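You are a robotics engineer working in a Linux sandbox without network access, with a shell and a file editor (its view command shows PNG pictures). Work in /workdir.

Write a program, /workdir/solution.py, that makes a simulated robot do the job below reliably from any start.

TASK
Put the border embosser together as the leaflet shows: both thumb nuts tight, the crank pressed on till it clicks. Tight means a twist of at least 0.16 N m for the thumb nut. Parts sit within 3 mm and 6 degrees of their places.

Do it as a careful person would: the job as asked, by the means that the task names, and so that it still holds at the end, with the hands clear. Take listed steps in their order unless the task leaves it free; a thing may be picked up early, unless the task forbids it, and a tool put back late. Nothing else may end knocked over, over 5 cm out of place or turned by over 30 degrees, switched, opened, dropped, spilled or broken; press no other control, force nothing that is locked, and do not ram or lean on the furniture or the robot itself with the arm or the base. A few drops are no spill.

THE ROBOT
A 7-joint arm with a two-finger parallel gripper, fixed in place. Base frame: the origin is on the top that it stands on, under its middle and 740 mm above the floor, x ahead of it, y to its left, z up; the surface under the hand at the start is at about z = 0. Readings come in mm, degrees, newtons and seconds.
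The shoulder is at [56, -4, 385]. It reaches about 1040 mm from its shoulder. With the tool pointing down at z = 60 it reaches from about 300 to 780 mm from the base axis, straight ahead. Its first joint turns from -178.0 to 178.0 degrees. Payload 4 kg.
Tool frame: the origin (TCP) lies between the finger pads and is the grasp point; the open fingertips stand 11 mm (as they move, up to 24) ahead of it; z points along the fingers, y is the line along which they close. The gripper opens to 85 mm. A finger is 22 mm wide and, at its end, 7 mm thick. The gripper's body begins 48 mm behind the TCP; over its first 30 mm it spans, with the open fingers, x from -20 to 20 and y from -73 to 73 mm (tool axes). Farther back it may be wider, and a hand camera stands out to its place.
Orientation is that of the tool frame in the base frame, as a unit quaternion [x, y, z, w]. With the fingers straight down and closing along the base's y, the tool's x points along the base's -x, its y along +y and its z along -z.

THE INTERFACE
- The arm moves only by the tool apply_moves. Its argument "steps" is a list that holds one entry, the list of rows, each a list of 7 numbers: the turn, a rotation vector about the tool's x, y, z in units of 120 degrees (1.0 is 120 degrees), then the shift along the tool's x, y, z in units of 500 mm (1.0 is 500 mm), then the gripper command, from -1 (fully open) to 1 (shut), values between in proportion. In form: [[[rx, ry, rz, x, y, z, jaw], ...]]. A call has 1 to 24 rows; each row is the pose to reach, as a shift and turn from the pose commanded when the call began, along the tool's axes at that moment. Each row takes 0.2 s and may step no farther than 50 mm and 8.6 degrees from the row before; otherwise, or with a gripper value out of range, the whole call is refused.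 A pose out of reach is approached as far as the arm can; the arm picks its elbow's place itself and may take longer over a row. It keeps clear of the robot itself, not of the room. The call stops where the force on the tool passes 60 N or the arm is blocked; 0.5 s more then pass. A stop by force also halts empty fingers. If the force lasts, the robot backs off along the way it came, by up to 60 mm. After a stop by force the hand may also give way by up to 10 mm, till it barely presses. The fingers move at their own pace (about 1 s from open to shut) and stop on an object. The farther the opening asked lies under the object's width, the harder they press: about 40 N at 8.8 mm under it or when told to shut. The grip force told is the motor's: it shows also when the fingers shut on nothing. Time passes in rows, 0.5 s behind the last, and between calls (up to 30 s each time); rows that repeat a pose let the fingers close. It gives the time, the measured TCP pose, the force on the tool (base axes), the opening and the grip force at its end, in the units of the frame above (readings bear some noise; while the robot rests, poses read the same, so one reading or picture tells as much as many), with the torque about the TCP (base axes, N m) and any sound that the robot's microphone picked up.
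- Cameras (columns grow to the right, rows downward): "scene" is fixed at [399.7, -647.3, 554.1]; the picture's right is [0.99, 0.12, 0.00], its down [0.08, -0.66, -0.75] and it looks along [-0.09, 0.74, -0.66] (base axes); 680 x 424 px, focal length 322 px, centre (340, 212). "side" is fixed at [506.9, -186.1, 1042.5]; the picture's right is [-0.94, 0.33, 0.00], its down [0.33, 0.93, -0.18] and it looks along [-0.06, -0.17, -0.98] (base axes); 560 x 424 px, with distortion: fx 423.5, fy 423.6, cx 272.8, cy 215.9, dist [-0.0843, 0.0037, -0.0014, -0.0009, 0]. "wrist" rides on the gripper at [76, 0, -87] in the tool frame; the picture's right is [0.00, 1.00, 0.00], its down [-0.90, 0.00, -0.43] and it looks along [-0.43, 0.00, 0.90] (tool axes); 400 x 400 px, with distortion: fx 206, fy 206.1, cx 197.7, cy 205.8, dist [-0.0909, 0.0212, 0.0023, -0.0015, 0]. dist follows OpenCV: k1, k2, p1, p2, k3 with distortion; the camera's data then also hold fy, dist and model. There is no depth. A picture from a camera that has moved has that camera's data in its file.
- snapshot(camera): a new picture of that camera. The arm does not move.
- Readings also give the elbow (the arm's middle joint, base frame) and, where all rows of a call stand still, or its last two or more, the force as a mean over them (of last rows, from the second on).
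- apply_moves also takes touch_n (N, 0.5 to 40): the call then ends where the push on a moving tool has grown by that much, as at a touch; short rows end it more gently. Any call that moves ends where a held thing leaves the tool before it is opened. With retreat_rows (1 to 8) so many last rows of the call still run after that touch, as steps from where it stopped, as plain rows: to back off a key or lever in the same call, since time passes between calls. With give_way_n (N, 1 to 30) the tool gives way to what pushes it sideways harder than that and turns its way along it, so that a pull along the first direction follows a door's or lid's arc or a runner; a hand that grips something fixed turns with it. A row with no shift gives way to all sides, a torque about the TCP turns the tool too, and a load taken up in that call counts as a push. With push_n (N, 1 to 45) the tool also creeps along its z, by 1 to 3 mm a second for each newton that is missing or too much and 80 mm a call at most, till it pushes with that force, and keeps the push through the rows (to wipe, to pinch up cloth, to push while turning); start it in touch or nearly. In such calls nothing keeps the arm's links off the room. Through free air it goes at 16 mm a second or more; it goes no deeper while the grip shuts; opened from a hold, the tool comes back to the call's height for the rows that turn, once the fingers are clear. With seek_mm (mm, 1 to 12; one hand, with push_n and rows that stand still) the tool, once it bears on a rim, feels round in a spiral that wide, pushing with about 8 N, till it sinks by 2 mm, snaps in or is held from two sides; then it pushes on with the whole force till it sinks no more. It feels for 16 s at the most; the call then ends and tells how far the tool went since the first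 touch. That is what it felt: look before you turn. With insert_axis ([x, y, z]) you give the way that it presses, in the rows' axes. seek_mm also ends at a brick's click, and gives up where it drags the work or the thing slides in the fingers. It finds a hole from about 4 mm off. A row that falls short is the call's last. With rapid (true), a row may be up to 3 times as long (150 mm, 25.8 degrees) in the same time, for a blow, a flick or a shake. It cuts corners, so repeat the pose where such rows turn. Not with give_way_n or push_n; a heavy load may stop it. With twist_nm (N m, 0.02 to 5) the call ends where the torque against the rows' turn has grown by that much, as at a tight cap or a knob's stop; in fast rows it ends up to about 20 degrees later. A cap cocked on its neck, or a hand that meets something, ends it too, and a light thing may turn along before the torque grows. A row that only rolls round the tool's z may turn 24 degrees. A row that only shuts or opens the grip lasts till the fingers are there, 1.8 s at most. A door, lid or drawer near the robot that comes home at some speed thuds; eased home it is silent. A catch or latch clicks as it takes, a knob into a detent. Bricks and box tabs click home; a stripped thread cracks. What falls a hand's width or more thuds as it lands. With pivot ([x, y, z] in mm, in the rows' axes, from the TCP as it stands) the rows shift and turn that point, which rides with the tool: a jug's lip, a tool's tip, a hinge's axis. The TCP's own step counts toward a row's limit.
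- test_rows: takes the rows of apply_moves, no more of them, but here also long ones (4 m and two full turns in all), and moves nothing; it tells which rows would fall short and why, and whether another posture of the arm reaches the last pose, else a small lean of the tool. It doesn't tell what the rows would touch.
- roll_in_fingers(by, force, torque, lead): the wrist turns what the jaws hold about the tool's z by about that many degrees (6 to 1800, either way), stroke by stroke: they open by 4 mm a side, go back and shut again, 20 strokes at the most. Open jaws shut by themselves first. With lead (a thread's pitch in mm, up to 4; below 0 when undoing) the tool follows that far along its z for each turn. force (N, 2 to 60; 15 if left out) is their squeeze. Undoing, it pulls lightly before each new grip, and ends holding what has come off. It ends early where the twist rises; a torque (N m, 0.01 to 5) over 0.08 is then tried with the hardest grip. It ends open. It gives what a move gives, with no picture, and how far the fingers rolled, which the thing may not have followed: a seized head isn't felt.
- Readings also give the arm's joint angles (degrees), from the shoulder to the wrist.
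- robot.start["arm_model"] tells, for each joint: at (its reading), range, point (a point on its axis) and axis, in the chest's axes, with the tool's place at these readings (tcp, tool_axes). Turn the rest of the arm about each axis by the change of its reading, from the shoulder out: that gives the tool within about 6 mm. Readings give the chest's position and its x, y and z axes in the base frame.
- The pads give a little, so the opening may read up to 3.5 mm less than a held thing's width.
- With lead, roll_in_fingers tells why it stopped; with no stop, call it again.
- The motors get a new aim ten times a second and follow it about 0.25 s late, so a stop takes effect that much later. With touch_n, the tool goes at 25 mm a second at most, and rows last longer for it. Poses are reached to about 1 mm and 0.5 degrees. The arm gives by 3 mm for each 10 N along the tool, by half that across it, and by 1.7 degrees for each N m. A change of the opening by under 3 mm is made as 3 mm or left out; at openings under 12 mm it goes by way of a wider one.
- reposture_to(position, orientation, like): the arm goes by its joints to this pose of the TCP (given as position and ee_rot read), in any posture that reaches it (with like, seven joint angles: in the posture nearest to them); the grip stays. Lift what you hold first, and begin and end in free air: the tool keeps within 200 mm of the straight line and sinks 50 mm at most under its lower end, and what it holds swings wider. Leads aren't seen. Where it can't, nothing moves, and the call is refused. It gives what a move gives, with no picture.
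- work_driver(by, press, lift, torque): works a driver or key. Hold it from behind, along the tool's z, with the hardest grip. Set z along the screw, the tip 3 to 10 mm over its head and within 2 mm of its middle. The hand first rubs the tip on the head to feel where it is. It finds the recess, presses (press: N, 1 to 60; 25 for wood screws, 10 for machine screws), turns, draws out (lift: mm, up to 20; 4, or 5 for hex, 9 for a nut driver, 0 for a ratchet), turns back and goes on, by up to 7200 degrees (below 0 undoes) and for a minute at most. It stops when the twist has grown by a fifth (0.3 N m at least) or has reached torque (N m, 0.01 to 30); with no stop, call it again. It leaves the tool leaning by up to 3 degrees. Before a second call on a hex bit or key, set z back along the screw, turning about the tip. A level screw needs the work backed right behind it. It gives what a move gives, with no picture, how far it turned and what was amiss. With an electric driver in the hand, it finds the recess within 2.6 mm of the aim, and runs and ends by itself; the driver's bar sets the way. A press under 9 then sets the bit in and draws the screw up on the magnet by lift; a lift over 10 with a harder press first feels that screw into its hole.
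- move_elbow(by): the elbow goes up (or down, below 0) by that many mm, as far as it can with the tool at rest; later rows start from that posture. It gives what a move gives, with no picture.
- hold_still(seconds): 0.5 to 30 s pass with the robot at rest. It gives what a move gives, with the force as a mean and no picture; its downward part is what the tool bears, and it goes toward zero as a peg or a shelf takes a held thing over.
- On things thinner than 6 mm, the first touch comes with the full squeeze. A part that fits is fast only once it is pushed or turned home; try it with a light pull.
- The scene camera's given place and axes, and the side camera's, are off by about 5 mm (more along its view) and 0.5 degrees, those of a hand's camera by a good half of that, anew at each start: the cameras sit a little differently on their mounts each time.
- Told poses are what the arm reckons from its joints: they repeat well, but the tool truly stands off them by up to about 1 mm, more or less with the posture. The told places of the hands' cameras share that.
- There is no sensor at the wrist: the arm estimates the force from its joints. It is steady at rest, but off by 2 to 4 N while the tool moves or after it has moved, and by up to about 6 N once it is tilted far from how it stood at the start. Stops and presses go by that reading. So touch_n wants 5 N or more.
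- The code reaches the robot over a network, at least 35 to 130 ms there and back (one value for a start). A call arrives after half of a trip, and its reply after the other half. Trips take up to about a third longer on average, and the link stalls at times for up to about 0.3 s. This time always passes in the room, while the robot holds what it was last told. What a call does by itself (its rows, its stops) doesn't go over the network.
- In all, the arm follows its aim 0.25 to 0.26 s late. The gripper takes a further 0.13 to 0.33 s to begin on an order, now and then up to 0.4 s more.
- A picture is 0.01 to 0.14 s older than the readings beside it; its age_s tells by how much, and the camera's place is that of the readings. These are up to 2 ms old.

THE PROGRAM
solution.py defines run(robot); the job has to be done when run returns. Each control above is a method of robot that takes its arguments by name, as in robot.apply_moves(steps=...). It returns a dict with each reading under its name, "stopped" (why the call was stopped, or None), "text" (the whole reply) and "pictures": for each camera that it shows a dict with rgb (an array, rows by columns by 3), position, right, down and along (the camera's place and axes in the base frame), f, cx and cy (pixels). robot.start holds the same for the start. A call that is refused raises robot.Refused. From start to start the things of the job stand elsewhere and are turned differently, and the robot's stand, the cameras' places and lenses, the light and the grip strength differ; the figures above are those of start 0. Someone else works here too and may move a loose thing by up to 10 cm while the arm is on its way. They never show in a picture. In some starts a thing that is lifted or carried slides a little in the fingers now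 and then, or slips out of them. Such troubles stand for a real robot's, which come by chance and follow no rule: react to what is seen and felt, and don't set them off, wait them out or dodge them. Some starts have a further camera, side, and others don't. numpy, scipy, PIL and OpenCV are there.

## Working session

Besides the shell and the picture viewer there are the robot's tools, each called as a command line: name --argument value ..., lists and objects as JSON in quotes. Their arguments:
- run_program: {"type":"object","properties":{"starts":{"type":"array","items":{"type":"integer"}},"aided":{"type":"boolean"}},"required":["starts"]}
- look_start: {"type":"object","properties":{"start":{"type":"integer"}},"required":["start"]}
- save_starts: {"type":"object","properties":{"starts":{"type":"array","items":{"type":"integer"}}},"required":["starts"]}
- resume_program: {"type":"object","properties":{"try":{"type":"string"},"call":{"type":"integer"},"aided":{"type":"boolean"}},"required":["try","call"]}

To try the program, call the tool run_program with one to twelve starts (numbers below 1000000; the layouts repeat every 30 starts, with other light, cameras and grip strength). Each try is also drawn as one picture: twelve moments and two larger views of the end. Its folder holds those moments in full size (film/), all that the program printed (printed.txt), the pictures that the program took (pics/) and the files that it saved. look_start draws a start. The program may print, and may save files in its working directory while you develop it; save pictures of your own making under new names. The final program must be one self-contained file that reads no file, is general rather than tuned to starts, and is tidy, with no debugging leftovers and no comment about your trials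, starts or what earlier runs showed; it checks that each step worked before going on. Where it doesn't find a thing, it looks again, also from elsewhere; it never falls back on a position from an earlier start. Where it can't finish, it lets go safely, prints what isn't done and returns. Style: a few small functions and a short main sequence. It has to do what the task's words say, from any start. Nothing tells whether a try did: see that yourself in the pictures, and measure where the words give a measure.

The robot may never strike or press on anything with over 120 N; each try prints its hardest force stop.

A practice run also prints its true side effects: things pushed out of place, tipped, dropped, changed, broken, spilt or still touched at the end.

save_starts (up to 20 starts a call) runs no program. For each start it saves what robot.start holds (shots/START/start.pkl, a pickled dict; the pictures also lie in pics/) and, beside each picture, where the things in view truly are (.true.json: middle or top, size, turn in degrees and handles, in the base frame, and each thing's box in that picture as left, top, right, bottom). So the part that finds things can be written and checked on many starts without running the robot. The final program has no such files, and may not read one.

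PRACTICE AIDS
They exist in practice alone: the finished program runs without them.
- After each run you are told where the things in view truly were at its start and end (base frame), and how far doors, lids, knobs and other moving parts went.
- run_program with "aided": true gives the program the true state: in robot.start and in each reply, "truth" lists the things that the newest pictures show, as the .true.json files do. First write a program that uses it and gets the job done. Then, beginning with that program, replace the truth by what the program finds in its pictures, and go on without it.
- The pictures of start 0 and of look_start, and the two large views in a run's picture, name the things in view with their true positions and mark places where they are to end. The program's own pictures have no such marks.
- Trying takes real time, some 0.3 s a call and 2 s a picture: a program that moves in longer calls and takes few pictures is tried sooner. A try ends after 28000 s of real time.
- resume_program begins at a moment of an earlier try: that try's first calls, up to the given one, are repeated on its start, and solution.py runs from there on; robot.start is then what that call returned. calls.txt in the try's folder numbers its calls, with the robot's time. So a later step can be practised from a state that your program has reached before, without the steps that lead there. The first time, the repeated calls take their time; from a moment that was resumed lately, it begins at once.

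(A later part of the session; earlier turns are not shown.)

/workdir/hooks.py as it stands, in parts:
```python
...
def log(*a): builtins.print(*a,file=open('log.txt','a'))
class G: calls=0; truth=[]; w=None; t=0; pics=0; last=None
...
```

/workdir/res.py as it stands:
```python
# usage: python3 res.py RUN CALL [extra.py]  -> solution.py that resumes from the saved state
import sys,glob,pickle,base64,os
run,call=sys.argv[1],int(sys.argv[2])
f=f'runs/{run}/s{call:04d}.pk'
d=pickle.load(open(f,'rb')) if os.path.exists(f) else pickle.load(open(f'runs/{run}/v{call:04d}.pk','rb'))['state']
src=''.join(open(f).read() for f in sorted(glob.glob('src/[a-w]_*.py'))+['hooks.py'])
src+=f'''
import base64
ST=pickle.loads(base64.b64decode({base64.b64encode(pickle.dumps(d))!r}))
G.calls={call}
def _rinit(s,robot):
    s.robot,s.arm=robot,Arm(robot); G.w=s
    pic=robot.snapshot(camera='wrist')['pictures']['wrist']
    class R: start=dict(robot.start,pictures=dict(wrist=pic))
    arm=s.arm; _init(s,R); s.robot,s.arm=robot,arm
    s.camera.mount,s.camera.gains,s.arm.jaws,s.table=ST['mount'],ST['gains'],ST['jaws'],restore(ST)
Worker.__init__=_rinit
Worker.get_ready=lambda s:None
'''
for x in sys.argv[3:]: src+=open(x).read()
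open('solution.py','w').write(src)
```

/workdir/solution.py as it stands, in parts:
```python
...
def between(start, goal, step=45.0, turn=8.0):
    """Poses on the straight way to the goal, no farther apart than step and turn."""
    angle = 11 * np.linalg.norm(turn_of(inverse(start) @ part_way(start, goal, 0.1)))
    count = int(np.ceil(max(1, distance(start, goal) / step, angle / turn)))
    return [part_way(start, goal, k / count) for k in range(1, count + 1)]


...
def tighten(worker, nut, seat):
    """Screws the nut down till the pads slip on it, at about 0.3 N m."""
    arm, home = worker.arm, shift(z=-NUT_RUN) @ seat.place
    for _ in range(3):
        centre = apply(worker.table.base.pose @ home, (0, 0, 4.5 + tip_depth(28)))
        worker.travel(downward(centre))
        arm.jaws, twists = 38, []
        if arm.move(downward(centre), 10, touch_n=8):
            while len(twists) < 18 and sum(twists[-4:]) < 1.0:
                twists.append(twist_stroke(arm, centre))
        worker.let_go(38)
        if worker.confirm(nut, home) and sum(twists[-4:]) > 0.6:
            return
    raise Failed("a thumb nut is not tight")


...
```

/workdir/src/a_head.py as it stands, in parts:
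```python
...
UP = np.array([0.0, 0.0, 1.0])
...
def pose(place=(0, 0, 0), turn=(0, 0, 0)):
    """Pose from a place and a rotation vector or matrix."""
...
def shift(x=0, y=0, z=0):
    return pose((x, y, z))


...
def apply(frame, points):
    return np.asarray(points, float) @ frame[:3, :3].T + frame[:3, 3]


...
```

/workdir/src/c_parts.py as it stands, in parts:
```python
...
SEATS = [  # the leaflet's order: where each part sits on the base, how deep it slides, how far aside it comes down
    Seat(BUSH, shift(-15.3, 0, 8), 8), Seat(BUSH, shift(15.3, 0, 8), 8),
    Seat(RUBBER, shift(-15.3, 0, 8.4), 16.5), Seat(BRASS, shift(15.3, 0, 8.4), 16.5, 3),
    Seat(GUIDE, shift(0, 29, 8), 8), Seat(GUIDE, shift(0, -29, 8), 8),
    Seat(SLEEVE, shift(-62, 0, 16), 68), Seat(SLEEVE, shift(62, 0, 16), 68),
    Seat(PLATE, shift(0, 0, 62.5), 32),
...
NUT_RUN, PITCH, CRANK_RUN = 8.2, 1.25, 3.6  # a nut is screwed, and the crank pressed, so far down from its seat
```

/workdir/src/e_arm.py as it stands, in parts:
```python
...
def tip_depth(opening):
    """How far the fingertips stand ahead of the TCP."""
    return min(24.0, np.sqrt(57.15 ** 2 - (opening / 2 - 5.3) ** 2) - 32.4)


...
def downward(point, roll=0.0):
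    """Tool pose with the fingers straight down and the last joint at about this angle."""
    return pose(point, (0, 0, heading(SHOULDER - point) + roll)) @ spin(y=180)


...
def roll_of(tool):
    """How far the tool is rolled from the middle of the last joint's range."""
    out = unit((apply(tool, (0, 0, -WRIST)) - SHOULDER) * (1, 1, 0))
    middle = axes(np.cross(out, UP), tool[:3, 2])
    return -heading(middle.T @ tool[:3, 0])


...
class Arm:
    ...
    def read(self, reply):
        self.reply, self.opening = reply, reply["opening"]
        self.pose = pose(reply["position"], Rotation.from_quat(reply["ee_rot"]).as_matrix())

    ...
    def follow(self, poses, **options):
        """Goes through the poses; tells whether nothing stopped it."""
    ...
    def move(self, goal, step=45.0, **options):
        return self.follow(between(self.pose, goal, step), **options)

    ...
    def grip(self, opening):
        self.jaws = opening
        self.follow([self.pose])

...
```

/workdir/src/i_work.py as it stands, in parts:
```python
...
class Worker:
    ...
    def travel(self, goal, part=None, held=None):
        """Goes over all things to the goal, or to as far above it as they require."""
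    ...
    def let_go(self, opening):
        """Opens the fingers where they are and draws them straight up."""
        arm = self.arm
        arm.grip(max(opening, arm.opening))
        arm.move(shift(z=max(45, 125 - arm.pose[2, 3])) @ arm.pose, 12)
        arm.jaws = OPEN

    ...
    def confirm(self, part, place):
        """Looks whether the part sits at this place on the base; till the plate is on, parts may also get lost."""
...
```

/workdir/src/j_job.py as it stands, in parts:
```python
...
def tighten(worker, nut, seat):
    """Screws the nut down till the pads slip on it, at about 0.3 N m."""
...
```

View /workdir/v/a.png

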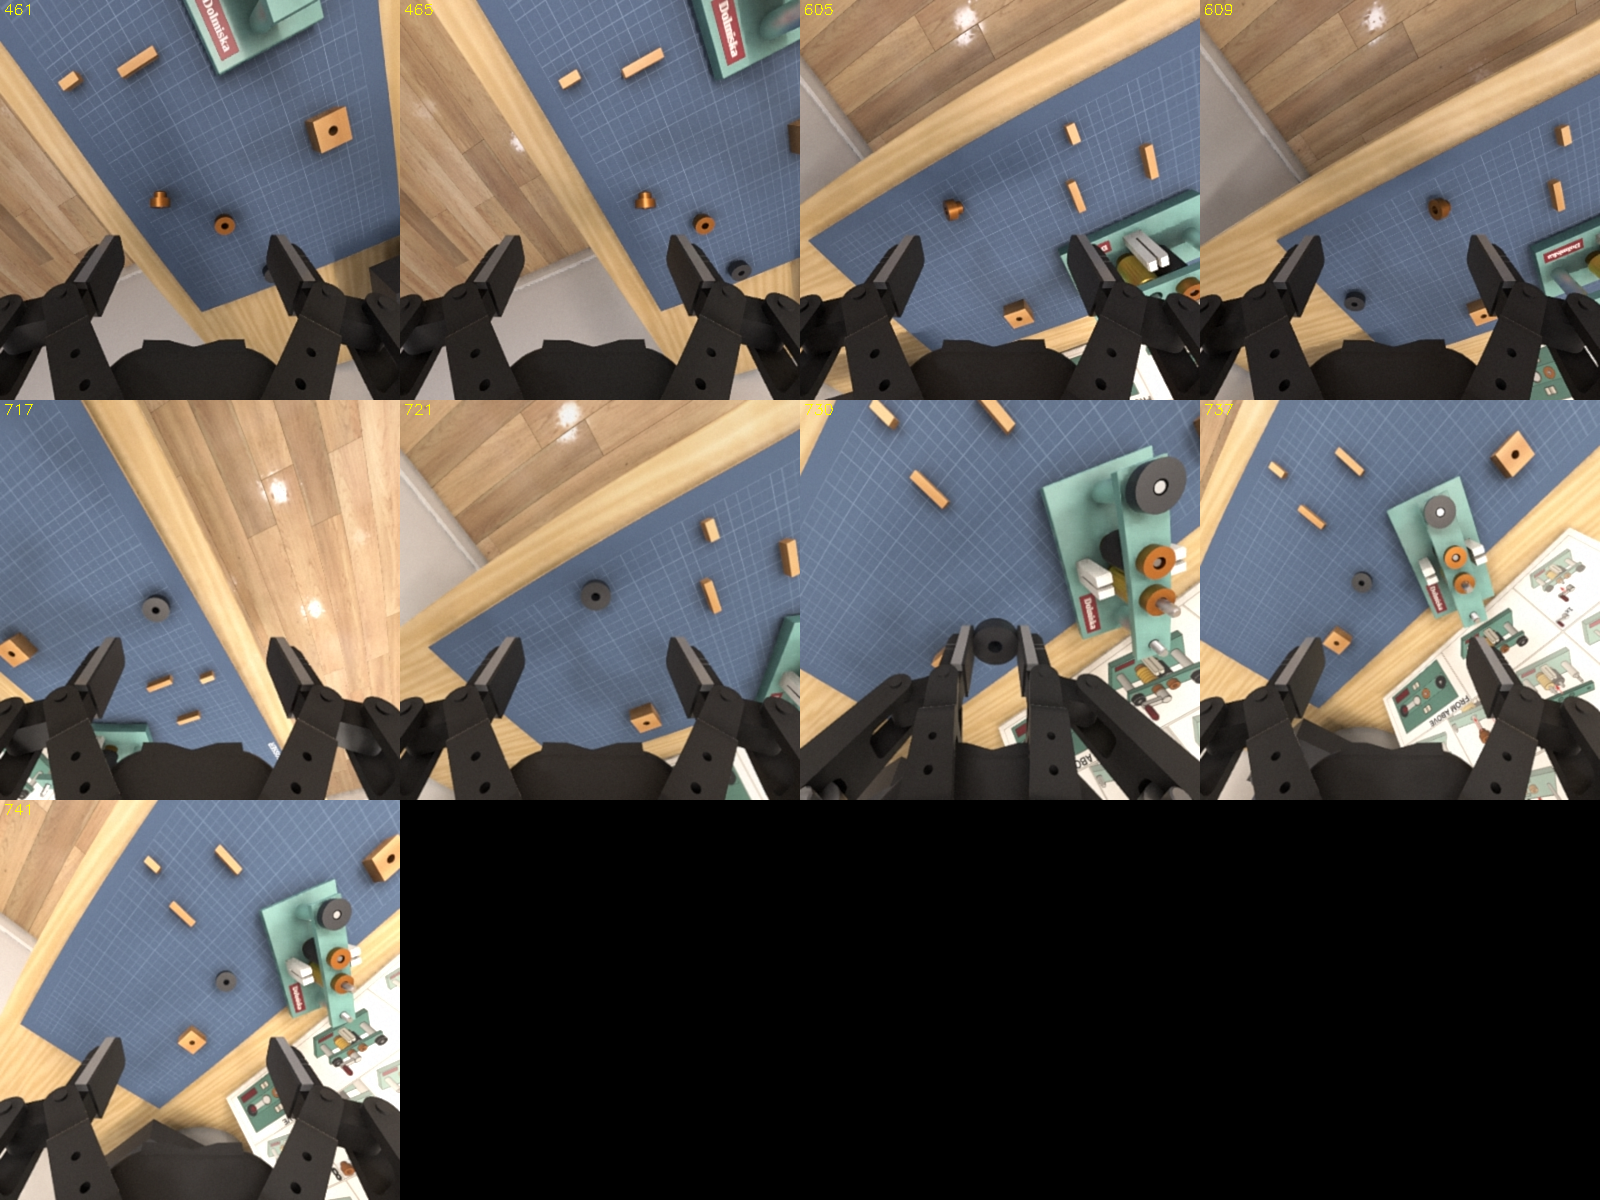

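```bash
cd /workdir && sed -n '/== tighten/,/#709/p' runs/022_start41/log.txt | grep -v "^  #.*ELBOW" | cut -c1-7 | tr '\n' ' '; sed -n '/== tighten/,/#709/p' runs/022_start41/log.txt | cut -c1-90 | sed -n '2,9p;30,40p'; sed -n '622,704p' runs/022_start41/calls.txt | awk '{printf "%s:%.1f ", $1,$2-p; p=$2}'; ls runs/022_start41/film
```

```text
#621 t8  0.03    0.01    0.09    0.02    0.02    0.01    0.11    0.15    0.10    0.11    0.01    0.02    0.49    0.24    0.37     #625 ELBOW -137 [10.9, 56.0, -38.1, 91.8, 43.5, 47.7, 96.1]
  #626 ELBOW -136 [11.0, 56.0, -38.1, 91.8, 43.4, 47.8, 96.0]
  #627 ELBOW 161 [61.2, 57.6, 48.8, 94.2, -52.4, 53.6, -73.9]
  #628 ELBOW 172 [62.6, 59.2, 52.0, 93.7, -54.7, 56.0, -90.5]
  #629 ELBOW 171 [62.6, 59.1, 52.0, 93.8, -54.7, 56.0, -90.5]
 0.03  #632 ELBOW 165 [61.8, 58.0, 50.1, 94.4, -54.2, 54.4, -72.4]
  #633 ELBOW 175 [63.2, 59.6, 53.3, 93.9, -56.3, 56.8, -89.1]
  #634 ELBOW 175 [63.2, 59.6, 53.2, 93.8, -56.2, 56.8, -89.3]
  #663 ELBOW 174 [63.1, 59.2, 53.2, 93.6, -55.1, 55.9, -89.6]
  #664 ELBOW 174 [63.0, 59.2, 53.0, 93.6, -55.0, 55.8, -89.5]
 0.15  #667 ELBOW 167 [62.0, 58.5, 50.5, 94.9, -54.1, 54.6, -72.1]
  #668 ELBOW 177 [63.4, 60.4, 53.8, 93.7, -55.9, 57.8, -89.4]
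  #669 ELBOW 178 [63.4, 60.3, 53.7, 93.8, -55.8, 57.6, -89.4]
 0.10  #672 ELBOW 167 [61.9, 58.7, 50.7, 93.5, -54.5, 55.1, -72.7]
  #673 ELBOW 177 [63.4, 60.2, 54.0, 93.7, -56.5, 57.3, -89.4]
  #674 ELBOW 177 [63.4, 60.2, 53.9, 93.6, -56.4, 57.3, -89.5]
 0.11  #677 ELBOW 162 [61.0, 57.8, 49.3, 93.9, -52.1, 54.0, -74.0]
  #678 ELBOW 170 [62.7, 59.1, 52.0, 93.6, -54.9, 56.0, -90.3]
  #679 ELBOW 171 [62.6, 59.1, 52.0, 93.5, -54.8, 56.1, -90.2]
622:825.9 623:1.8 624:1.8 625:3.6 626:1.7 627:4.2 628:1.8 629:1.6 630:4.6 631:1.9 632:4.2 633:1.8 634:1.6 635:4.8 636:1.7 637:4.2 638:1.8 639:1.7 640:4.5 641:1.9 642:4.3 643:1.8 644:1.6 645:4.6 646:2.1 647:4.2 648:1.8 649:1.6 650:4.6 651:2.0 652:4.8 653:1.9 654:1.6 655:4.5 656:2.0 657:4.7 658:1.8 659:1.6 660:4.6 661:1.4 662:4.3 663:1.8 664:1.6 665:4.6 666:2.0 667:6.0 668:1.8 669:1.6 670:4.6 671:1.9 672:4.2 673:1.8 674:1.6 675:4.5 676:2.0 677:4.7 678:1.8 679:1.7 680:4.5 681:1.2 682:4.2 683:1.8 684:2.1 685:4.6 686:1.9 687:4.8 688:1.8 689:1.2 690:4.2 691:1.4 692:7.2 693:1.8 694:1.6 695:4.6 696:1.4 697:1.0 698:1.9 699:1.7 700:0.8 701:1.3 702:0.2 703:2.8 704:1.1 00_0s.png
01_56s.png
02_132s.png
03_206s.png
04_319s.png
05_490s.png
06_816s.png
07_1014s.png
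08_1252s.png
09_1542s.png
10_1899s.png
11_2254s.png
```

```bash
cd /workdir && cat > x1.py <<'E'
def bt(w):
    w.robot.snapshot(camera='scene'); b=[t for t in G.truth if t['name']=='embosser base']; n=[t for t in G.truth if 'nut' in t['name'] and t['centre'][2]>60]
    r=w.arm.reply
    return f"{b and (b[0]['centre'],b[0]['yaw'])} n{n and (n[0]['centre'],n[0]['yaw'])} F{r['wrist_force']} p{w.arm.pose[:3,3]-G.c}"
def twist_stroke(arm, centre):
    G.c=centre
    def at(roll):
        return downward(centre - UP * PITCH * (130 - roll) / 360, roll)
    arm.jaws = 38
    arm.follow([downward(centre, roll) for roll in np.linspace(roll_of(arm.pose), 130, 14)] + [at(130)])
    log('back',bt(G.w))
    arm.grip(19)
    free = arm.follow([at(roll) for roll in np.linspace(130, -115, 14)[1:]], twist_nm=0.4)
    log('turn',free,bt(G.w))
    arm.follow([at(roll_of(arm.pose) - turn) for turn in range(3, 19, 3)])
    loaded = arm.reply["moment"][2]
    arm.grip(38)
    return loaded - arm.reply["moment"][2] + 0.2 * (not free)
def assemble(w):
    tighten(w,w.table.fitted[11],SEATS[11])
E
python3 res.py 022_start41 621 x1.py
```

```text
(no output)
```

resume_program --try "022_start41" --call 621 --aided true

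```text
start 41: the program ran to its end; ended at 1036 s after 116 calls; force stops 0; side effects: none; picture: runs/023_start41/film.png
truly, at the start (base frame, mm): bronze bush middle [504.0, 461.0, 16.0], turned -58.0 degrees; bronze bush middle [175.0, 433.0, 16.0], turned 89.0 degrees; bronze bush middle [539.0, 286.0, 16.0], turned -21.0 degrees; bronze bush middle [456.0, 451.0, 16.0], turned 8.0 degrees; brass pattern roller middle [669.0, 246.0, 23.0], turned -81.0 degrees; rubber roller middle [339.0, 198.0, 42.0], turned -164.0 degrees; strip guide middle [822.0, 142.0, 10.0], turned -165.0 degrees; spacer sleeve middle [675.0, 320.0, 31.0], turned 180.0 degrees; strip guide middle [170.0, 240.0, 34.0], turned -160.0 degrees; spacer sleeve middle [175.0, 320.0, 31.0], turned 180.0 degrees; bridge plate middle [425.0, 382.0, 22.0], turned 180.0 degrees; thumb nut middle [288.0, 441.0, 15.0], turned -59.0 degrees; thumb nut middle [136.0, 331.0, 15.0], turned 88.0 degrees; hand crank middle [748.0, 359.0, 17.0], turned 122.0 degrees; border embosser leaflet middle [405.0, 18.0, 133.0], turned -177.0 degrees; embosser base middle [425.0, 280.0, 50.0], turned 180.0 degrees
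truly, at the end (base frame, mm): bronze bush middle [427.0, 272.0, 79.0], turned -87.0 degrees; bronze bush middle [428.0, 272.0, 25.0], turned 38.0 degrees; bronze bush middle [397.0, 276.0, 25.0], turned -30.0 degrees; bronze bush middle [397.0, 276.0, 79.0], turned -3.0 degrees; brass pattern roller middle [397.0, 276.0, 60.0], turned -122.0 degrees; rubber roller middle [428.0, 272.0, 51.0], turned -174.0 degrees; strip guide middle [417.0, 302.0, 42.0], turned 173.0 degrees; spacer sleeve middle [474.0, 265.0, 47.0], turned 172.0 degrees; strip guide middle [409.0, 245.0, 42.0], turned 173.0 degrees; spacer sleeve middle [351.0, 283.0, 47.0], turned 141.0 degrees; bridge plate middle [412.0, 274.0, 74.0], turned 172.0 degrees; thumb nut middle [287.0, 441.0, 15.0], turned -59.0 degrees; thumb nut middle [474.0, 265.0, 85.0], turned -100.0 degrees; hand crank middle [748.0, 360.0, 17.0], turned 122.0 degrees; embosser base middle [412.0, 274.0, 50.0], turned 172.0 degrees; border embosser board middle [424.0, 330.0, 13.0], turned 180.0 degrees
```

```bash
cd /workdir && grep -v ELBOW runs/023_start41/log.txt | sed 's/\.0\b//g' | cut -c1-130 | head -40
```

```text
#622 t0 cpu1 == tighten 
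back ([425, 280, 50], -180) n([487, 280, 93], 42) F[-1.3, 0.3, 0] p[ 0.  -0.6 -0.3]
turn True ([425, 280, 50], -180) n([487, 280, 92], 158) F[-2.7, -2.4, -1] p[-1.5  0.9 -1.3]
back ([425, 280, 50], -180) n([487, 280, 92], 139) F[-2.6, -0.3, 0.2] p[ 3.  -1.9  1.3]
turn True ([425, 280, 50], -180) n([487, 281, 92], -105) F[-3.8, 1.8, 2.6] p[-1.4  3.8  0.1]
back ([425, 280, 50], 180) n([487, 280, 92], -79) F[-0.8, -1, -0.8] p[ 1.1 -6.9 -2.1]
turn True ([426, 278, 50], 178) n([488, 275, 91], 36) F[-0.6, 0.8, -1.1] p[-0.6 -2.3 -2.1]
back ([426, 278, 50], 178) n([488, 275, 91], 26) F[-1.5, -1.1, 1] p[ 0.  -0.3  0. ]
turn True ([428, 281, 50], -179) n([490, 282, 90], 141) F[-2.2, -10.6, 0.2] p[ 1.5 -0.6 -0.7]
back ([428, 281, 50], -179) n([490, 282, 90], 130) F[-1.5, -1.9, -0.2] p[-1.   6.2 -0.6]
turn True ([428, 283, 50], -178) n([490, 286, 89], -115) F[0.3, -6.1, -2] p[ 1.4  1.7 -1.4]
back ([428, 283, 50], -178) n([490, 286, 89], -131) F[-1.3, -0.4, -0.3] p[-0.2 -0.  -0.3]
turn True ([428, 279, 50], 179) n([490, 278, 88], -15) F[5.3, 4.2, -0.4] p[ 1.9 -2.1  0.2]
back ([428, 279, 50], 179) n([490, 278, 88], 75) F[-0.8, -0.6, -0.6] p[-4.7 -0.3 -3.7]
turn True ([424, 285, 50], -177) n([486, 288, 88], -169) F[-4, -3.9, -8.1] p[-1.4  0.3 -3.8]
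back ([426, 285, 50], -177) n([488, 288, 88], -84) F[1.6, 3.2, -0.5] p[2.9 0.3 6.6]
turn True ([428, 280, 50], 179) n([490, 279, 87], 32) F[2.2, 6.7, 12.2] p[0.9 1.9 6.1]
back ([428, 280, 50], 179) n([490, 279, 87], 54) F[4.3, -1.7, 9] p[-0.5 -5.9 -6.2]
turn False ([428, 280, 50], 179) n([490, 279, 87], 44) F[0.9, 0.7, -0.2] p[ 2.7 -2.3 -4.2]
back ([427, 279, 50], 178) n([489, 277, 87], 26) F[-1.5, -1, 0.6] p[-3.5  2.7  3.1]
turn True ([427, 282, 50], -180) n([489, 283, 86], 141) F[-2.6, -11.6, 8.4] p[ 1.3 -3.5  1.9]
back ([427, 283, 50], -179) n([489, 283, 86], -127) F[-3.7, -3.1, 0.8] p[-1.1  8.7 -5.2]
turn True ([427, 287, 50], -176) n([489, 291, 86], -11) F[0.4, -4, -8.4] p[ 0.8  7.4 -3.9]
back ([428, 283, 50], -179) n([490, 283, 86], -29) F[-2.7, -1.1, -1.3] p[-0.4 -0.7  5. ]
turn False ([428, 283, 50], -179) n([490, 283, 85], -90) F[0.6, -1, -0.1] p[-3.2  0.8  0.9]
back ([428, 283, 50], -179) n([490, 283, 85], -90) F[-0.3, 0, 0] p[ 0.6 -2.5 -1. ]
turn False ([428, 279, 50], 177) n([490, 276, 85], -94) F[-0.1, 1.2, 1.5] p[-0.4 -2.7 -0.3]
back ([428, 279, 50], 177) n([490, 276, 85], -94) F[-0.9, -0.7, -1.1] p[ 0.1 -0.   0. ]
  #720 apply_moves {'twist_nm': 0.4} stopped in row 10: the held thing left the tool; the commanded pose is now the measured on {}
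turn False ([416, 275, 50], 174) n([478, 268, 85], -99) F[-2, -0.4, -0.7] p[8.3 2.7 1.1]
  #733 sits True [-1.  -0.5 -0.1] s0.41  [err [1.2 0.7 0.5] t0] base 0.38
  #737 reposture_to {}  {} F [0.6, -1.5, -0.6]
#737 t1036 cpu2 end
```

```bash
cd /workdir && grep -l roll_in_fingers runs/*/calls.txt; for r in runs/01[345]_*; do echo == $r; grep -h -i "roll" $r/log.txt $r/printed.txt 2>/dev/null | cut -c1-330 | head -8; done; grep -h roll_in runs/01[345]*/solution.py | head; grep -h "roll_in" runs/01[345]*/calls.txt | head
```

```text
runs/012_start52/calls.txt
runs/013_start52/calls.txt
== runs/013_start52
roll dz -0.8 t 432.7 pos [506.2, -40.1, 119.1] F [-0.6, 0.1, -0.3] M [-0.12, -0.01, 0.3] op 41.6 0.0 None None
      >> {'mean force': [-0.58, -0.09, -0.38], 'fingers rolled': 180.0, 'strokes': 3} []
roll dz -1.3 t 453.9 pos [507.0, -40.6, 118.6] F [0.7, 0.3, -0.1] M [-0.1, 0.06, 0.02] op 41.6 0.1 None None
      >> {'mean force': [0.41, 0.19, 0.0], 'fingers rolled': 180.0, 'strokes': 3} []
roll dz -2.1 t 474.6 pos [506.9, -40.5, 117.8] F [-1.1, 1.1, 0.3] M [-0.16, -0.17, 0.21] op 41.6 0.0 None None
      >> {'mean force': [-1.18, 1.14, 0.32], 'fingers rolled': 180.0, 'strokes': 3} []
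roll dz -2.6 t 495.5 pos [506.6, -40.0, 117.3] F [0.9, 0.5, 0.1] M [-0.06, -0.01, 0.12] op 41.6 0.0 None None
      >> {'mean force': [0.84, 0.27, 0.06], 'fingers rolled': 180.0, 'strokes': 3} []
== runs/014_start52
   +3 roll 3.9 t 438.0 pos [506.5, -40.6, 111.7] F [0.5, 0.9, 0.7] M [-0.07, 0.17, 0.25] op 27.6 22.2 None None
   +3 roll 6.7 t 439.2 pos [506.5, -40.6, 111.7] F [-0.2, 0.8, 0.2] M [-0.08, 0.04, 0.23] op 27.6 22.2 None None
   +3 roll 10.0 t 440.5 pos [506.5, -40.5, 111.7] F [-0.2, 0.7, -0.1] M [-0.14, 0.03, 0.19] op 27.6 22.6 None None
   +3 roll 12.8 t 441.7 pos [506.5, -40.5, 111.7] F [-0.2, 0.8, 0.2] M [-0.11, 0.05, 0.22] op 27.6 22.5 None None
   +3 roll 15.8 t 444.2 pos [506.5, -40.5, 111.6] F [0.4, 1.3, 0.1] M [-0.35, 0.01, 0.24] op 27.6 22.0 None None
   +3 roll 18.9 t 445.5 pos [506.5, -40.5, 111.6] F [0.9, 0.5, 0.1] M [-0.15, 0.05, 0.29] op 27.6 22.4 None None
   +3 roll 21.9 t 446.7 pos [506.5, -40.5, 111.6] F [-0.3, 0.4, -0.1] M [-0.14, -0.17, 0.08] op 27.6 22.5 None None
   +3 roll 24.7 t 447.9 pos [506.5, -40.5, 111.6] F [-0.2, 0.0, -0.2] M [-0.1, -0.11, 0.1] op 27.6 21.9 None None
== runs/015_start52
   roll -69.9 0.12 [-2.6, 2.2, 0.3] None [] 
   roll -60.3 0.1 [-4.1, 1.4, 2.5] None [] [([507.0, -40.0, 86.0], -114.0), ([463.0, 4.0, 50.0], 135.0)]
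   roll -50.1 0.14 [-3.3, 3.5, 2.1] None [] 
   roll -40.1 0.08 [-3.6, 2.4, -0.1] None [] [([507.0, -40.0, 86.0], -134.0), ([463.0, 4.0, 50.0], 135.0)]
   roll -29.9 0.03 [-0.6, 3.6, 0.5] None [] 
   roll -20.1 0.07 [-1.3, 4.3, -0.5] None [] [([507.0, -40.0, 86.0], -154.0), ([463.0, 4.0, 50.0], 135.0)]
   roll -9.7 -0.03 [-1.3, 3.7, 0.3] None [] 
   roll -0.3 -0.07 [-1.1, 3.7, 0.2] None [] [([507.0, -40.0, 86.0], -174.0), ([463.0, 4.0, 50.0], 135.0)]
        a.read(robot.roll_in_fingers(by=180,torque=0.25,lead=3.0)); x.log('roll dz %.1f'%(a.pose[2,3]-z0),True); a.jaws=a.opening; look()
379 432.7 s roll_in_fingers
382 453.9 s roll_in_fingers
385 474.6 s roll_in_fingers
388 495.5 s roll_in_fingers
391 516.5 s roll_in_fingers
394 537.5 s roll_in_fingers
397 558.7 s roll_in_fingers
400 580.1 s roll_in_fingers
403 601.3 s roll_in_fingers
406 622.2 s roll_in_fingers
```

```bash
cd /workdir && cat > x0.py <<'E'
def bt(w):
    w.robot.snapshot(camera='scene'); b=[t for t in G.truth if t['name']=='embosser base']; n=[t for t in G.truth if 'nut' in t['name'] and t['centre'][2]>60]
    r=w.arm.reply
    return f"{b and (b[0]['centre'][:2],b[0]['yaw'])} n{n and (n[0]['centre'][2],n[0]['yaw'])} F{r['wrist_force']} p{w.arm.pose[:3,3]-G.c}"
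def assemble(w):
    tighten(w,w.table.fitted[11],SEATS[11])
E
cat > x1.py <<'E'
def tighten(worker, nut, seat):
    arm, home = worker.arm, shift(z=-NUT_RUN) @ seat.place
    G.c=centre = apply(worker.table.base.pose @ seat.place, (0, 0, 4.5 + tip_depth(28)))
    worker.travel(downward(centre)); arm.jaws=38
    arm.move(downward(centre), 10, touch_n=8)
    for k in range(7):
        arm.read(worker.robot.roll_in_fingers(by=600,torque=0.22,lead=1.25)); arm.jaws=arm.opening
        log(G.t,bt(worker),arm.reply['stopped'])
    worker.let_go(38); worker.confirm(nut,home)
E
python3 res.py 022_start41 621 x0.py x1.py
```

```text
(no output)
```

resume_program --try "022_start41" --call 621 --aided true

```text
start 41: the program ran to its end; ended at 1081 s after 32 calls; force stops 0; side effects: none; picture: runs/024_start41/film.png
truly, at the start (base frame, mm): bronze bush middle [504.0, 461.0, 16.0], turned -58.0 degrees; bronze bush middle [175.0, 433.0, 16.0], turned 89.0 degrees; bronze bush middle [539.0, 286.0, 16.0], turned -21.0 degrees; bronze bush middle [456.0, 451.0, 16.0], turned 8.0 degrees; brass pattern roller middle [669.0, 246.0, 23.0], turned -81.0 degrees; rubber roller middle [339.0, 198.0, 42.0], turned -164.0 degrees; strip guide middle [822.0, 142.0, 10.0], turned -165.0 degrees; spacer sleeve middle [675.0, 320.0, 31.0], turned 180.0 degrees; strip guide middle [170.0, 240.0, 34.0], turned -160.0 degrees; spacer sleeve middle [175.0, 320.0, 31.0], turned 180.0 degrees; bridge plate middle [425.0, 382.0, 22.0], turned 180.0 degrees; thumb nut middle [288.0, 441.0, 15.0], turned -59.0 degrees; thumb nut middle [136.0, 331.0, 15.0], turned 88.0 degrees; hand crank middle [748.0, 359.0, 17.0], turned 122.0 degrees; border embosser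 leaflet middle [405.0, 18.0, 133.0], turned -177.0 degrees; embosser base middle [425.0, 280.0, 50.0], turned 180.0 degrees
truly, at the end (base frame, mm): bronze bush middle [441.0, 281.0, 79.0], turned -71.0 degrees; bronze bush middle [411.0, 280.0, 79.0], turned 3.0 degrees; brass pattern roller middle [410.0, 280.0, 60.0], turned -111.0 degrees; rubber roller middle [441.0, 280.0, 51.0], turned -165.0 degrees; strip guide middle [425.0, 309.0, 42.0], turned -179.0 degrees; spacer sleeve middle [488.0, 281.0, 47.0], turned -180.0 degrees; strip guide middle [425.0, 252.0, 42.0], turned -179.0 degrees; spacer sleeve middle [363.0, 280.0, 47.0], turned 149.0 degrees; bridge plate middle [426.0, 280.0, 74.0], turned -180.0 degrees; thumb nut middle [288.0, 441.0, 15.0], turned -59.0 degrees; thumb nut middle [487.0, 280.0, 85.0], turned -89.0 degrees; hand crank middle [749.0, 360.0, 17.0], turned 122.0 degrees; embosser base middle [425.0, 280.0, 50.0], turned -180.0 degrees; border embosser board middle [425.0, 330.0, 13.0], turned -180.0 degrees; border embosser leaflet middle [405.0, 18.0, 133.0], turned -177.0 degrees
```

```bash
cd /workdir && grep -v ELBOW runs/024_start41/log.txt | sed 's/\.0\b//g' | cut -c1-330 | head -40; cat > x1.py <<'E'
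def twist_stroke(arm, centre):
    G.c=centre
    def at(roll):
        return downward(centre - UP * PITCH * (85 - roll) / 360, roll)
    arm.jaws = 38
    arm.follow(between(arm.pose,at(85))+[at(85)])
    p=arm.pose[:3,3]-centre
    arm.grip(19)
    free = arm.follow([at(roll) for roll in np.linspace(85, -80, 23)[1:]], twist_nm=0.35)
    log('back',p,free,'%.0f'%roll_of(arm.pose),bt(G.w))
    arm.follow([at(roll_of(arm.pose) - turn) for turn in range(3, 19, 3)])
    loaded = arm.reply["moment"][2]
    arm.grip(38)
    return loaded - arm.reply["moment"][2] + 0.2 * (not free)
E
python3 res.py 022_start41 621 x0.py x1.py; sed -i 's/len(twists) < 18 and sum(twists\[-4:\]) < 1.0/len(twists) < 20/' solution.py
```

```text
  #626 roll_in_fingers {}  {'fingers rolled': 600, 'strokes': 5} F [-0.5, -2, -1.2]
876.9 ([425, 280], -180) n(91, 163) F[-0.5, -2, -1.2] p[-0.9 -0.5 -0.8] None
  #628 roll_in_fingers {}  {'fingers rolled': 600, 'strokes': 5} F [-1.5, 0.2, -1.1]
925.3 ([425, 280], -180) n(89, -75) F[-1.5, 0.2, -1.1] p[-1.2 -0.9 -1.8] None
  #630 roll_in_fingers {}  {'fingers rolled': 600, 'strokes': 4} F [0.4, 0.3, -1.2]
974.6 ([425, 280], -180) n(87, 45) F[0.4, 0.3, -1.2] p[-1.4 -0.8 -3.2] None
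  #632 roll_in_fingers {} the twist at the wrist rose to the torque asked for {'fingers rolled': 470, 'strokes': 5} F [0.3, 1.7, -0.9]
1028 ([425, 280], -180) n(85, -82) F[0.3, 1.7, -0.9] p[-0.8 -1.  -3.6] the twist at the wrist rose to the torque asked for
  #634 roll_in_fingers {} the twist at the wrist rose to the torque asked for {'fingers rolled': 0, 'strokes': 2} F [-2, 0.6, 0.5]
1040 ([425, 280], -180) n(85, -85) F[-2, 0.6, 0.5] p[-0.6 -1.2 -3.5] the twist at the wrist rose to the torque asked for
  #636 roll_in_fingers {} the twist at the wrist rose to the torque asked for {'fingers rolled': 1, 'strokes': 2} F [-0.5, -0.3, -0.7]
1052.2 ([425, 280], -180) n(85, -88) F[-0.5, -0.3, -0.7] p[-0.2 -1.6 -3.5] the twist at the wrist rose to the torque asked for
  #638 roll_in_fingers {} the twist at the wrist rose to the torque asked for {'fingers rolled': 1, 'strokes': 2} F [-1, -3.1, -0.6]
1064.6 ([425, 280], -180) n(85, -89) F[-1, -3.1, -0.6] p[-0.1 -1.6 -3.4] the twist at the wrist rose to the torque asked for
  #649 sits True [-1.   0.1  0. ] s0.42  [err [1.9 0.7 0.5] t0] base 0.50
  #653 reposture_to {}  {} F [-0.5, -0.9, -1.2]
#653 t1081 cpu2 end
```

resume_program --try "022_start41" --call 621 --aided true

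```text
start 41: the program ran to its end; ended at 1152 s after 151 calls; force stops 0; side effects: none; picture: runs/025_start41/film.png
truly, at the start (base frame, mm): bronze bush middle [504.0, 461.0, 16.0], turned -58.0 degrees; bronze bush middle [175.0, 433.0, 16.0], turned 89.0 degrees; bronze bush middle [539.0, 286.0, 16.0], turned -21.0 degrees; bronze bush middle [456.0, 451.0, 16.0], turned 8.0 degrees; brass pattern roller middle [669.0, 246.0, 23.0], turned -81.0 degrees; rubber roller middle [339.0, 198.0, 42.0], turned -164.0 degrees; strip guide middle [822.0, 142.0, 10.0], turned -165.0 degrees; spacer sleeve middle [675.0, 320.0, 31.0], turned 180.0 degrees; strip guide middle [170.0, 240.0, 34.0], turned -160.0 degrees; spacer sleeve middle [175.0, 320.0, 31.0], turned 180.0 degrees; bridge plate middle [425.0, 382.0, 22.0], turned 180.0 degrees; thumb nut middle [288.0, 441.0, 15.0], turned -59.0 degrees; thumb nut middle [136.0, 331.0, 15.0], turned 88.0 degrees; hand crank middle [748.0, 359.0, 17.0], turned 122.0 degrees; border embosser leaflet middle [405.0, 18.0, 133.0], turned -177.0 degrees; embosser base middle [425.0, 280.0, 50.0], turned 180.0 degrees
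truly, at the end (base frame, mm): bronze bush middle [442.0, 281.0, 79.0], turned -72.0 degrees; bronze bush middle [412.0, 281.0, 79.0], turned 3.0 degrees; brass pattern roller middle [411.0, 280.0, 60.0], turned -112.0 degrees; rubber roller middle [442.0, 280.0, 51.0], turned -165.0 degrees; strip guide middle [426.0, 309.0, 42.0], turned -179.0 degrees; spacer sleeve middle [489.0, 281.0, 47.0], turned 180.0 degrees; strip guide middle [426.0, 252.0, 42.0], turned -179.0 degrees; spacer sleeve middle [364.0, 281.0, 47.0], turned 149.0 degrees; bridge plate middle [427.0, 281.0, 74.0], turned 180.0 degrees; thumb nut middle [289.0, 442.0, 15.0], turned -59.0 degrees; thumb nut middle [488.0, 280.0, 85.0], turned -97.0 degrees; hand crank middle [749.0, 360.0, 17.0], turned 122.0 degrees; embosser base middle [426.0, 281.0, 50.0], turned 180.0 degrees; border embosser board middle [426.0, 331.0, 13.0], turned -180.0 degrees; border embosser leaflet middle [405.0, 18.0, 133.0], turned -177.0 degrees
```

```bash
cd /workdir && grep -v "^  #.*ELBOW" runs/025_start41/log.txt | sed 's/\.0\b//g; s/  */ /g' | cut -c1-130 | head -40
```

```text
#622 t0 cpu1 == tighten 
back [ 0.3 1. -0.2] True -80 ([425, 280], -180) n(93, -122) F[-3.8, -3.6, 1.1] p[-0.7 -0.6 -0.6]
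back [0.2 0.2 0.2] True -80 ([425, 280], -180) n(92, 55) F[-6.2, -3.8, 3.5] p[-0.5 -0. -0.1]
back [ 0.2 -0.5 -0.4] True -80 ([426, 280], -180) n(91, -128) F[-3.6, -1.9, 2.8] p[-0.8 0.1 -0.9]
back [-0.7 1. 0. ] True -80 ([426, 280], -180) n(91, 50) F[-3.1, -2.8, 0.3] p[-0.1 -0.5 -0.2]
back [0. 0.4 0.3] True -80 ([426, 281], -180) n(90, -133) F[-2.7, -2.2, -0.9] p[-0.2 -0. -0.2]
back [ 0.2 -0.2 -0.1] True -80 ([426, 281], -180) n(90, 44) F[-3, -4.4, 0] p[-0.6 0.4 -0.7]
back [-0.1 -0.1 0.1] True -80 ([426, 281], -180) n(89, -139) F[-0.6, 0, 0.4] p[-0.4 0.1 -0.5]
back [ 0.6 -0.3 0. ] True -80 ([426, 281], -180) n(88, 38) F[-2, -4.2, -0.2] p[-0.7 0.6 -0.7]
back [-0.2 0.5 -0.9] True -80 ([426, 281], -180) n(88, -145) F[-0.6, -0.2, -4.3] p[-0.2 0.3 -1.4]
back [-0.4 0.2 -0.1] True -80 ([426, 280], 180) n(87, 32) F[-1.3, -3.6, -0.5] p[ 0.4 -1.2 -0.3]
back [ 0. -0.1 -1.1] True -80 ([426, 280], 180) n(86, -151) F[-2.2, -3.4, 4.2] p[ 0.2 -0.7 -0.5]
back [-0.2 0.4 0.2] True -80 ([426, 280], 180) n(86, 26) F[0.3, -3.7, -0.4] p[ 0.2 -1. -0.3]
back [-0.3 0.6 0.4] False -4 ([426, 281], 180) n(85, -81) F[-1.6, -2.3, 1.6] p[ 0.4 -0. 0.1]
back [-0.1 -0.3 -0.5] False 77 ([426, 281], 180) n(85, -89) F[-2.9, -1, 2.4] p[-0.3 -0.2 -0.5]
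back [ 0.1 -0.1 0.5] True -79 ([426, 281], 180) n(85, -92) F[-0.5, -1.8, 0.2] p[ 0.1 -0.3 -0.3]
back [-0.4 0.9 0.1] False 73 ([426, 281], 180) n(85, -93) F[-2.1, -1, -0.3] p[-0.3 0.2 -0.1]
back [0.7 0.1 0. ] False 70 ([426, 281], 180) n(85, -93) F[-2, -1.9, -1.2] p[-0.1 0.4 -0.2]
back [ 0.2 -0.5 0.1] False 23 ([426, 281], 180) n(85, -94) F[-0.7, -2.1, 1] p[ 0.3 -0.2 0.2]
back [ 0.6 -0.1 -0.2] False 55 ([426, 281], 180) n(85, -95) F[-0.8, -0.5, -1.5] p[-0.1 0.6 -0.2]
back [ 0.2 0.2 -0.3] True -79 ([426, 281], 180) n(85, -97) F[-1.3, -2.2, -0.1] p[-0.1 -0.1 -0.4]
 #768 sits True [-0.8 0.2 0.2] s0.35 [err [1.8 0.5 0.5] t0] base 0.55
 #772 reposture_to {} {} F [-1.3, -2.8, -1.4]
#772 t1152 cpu2 end
```

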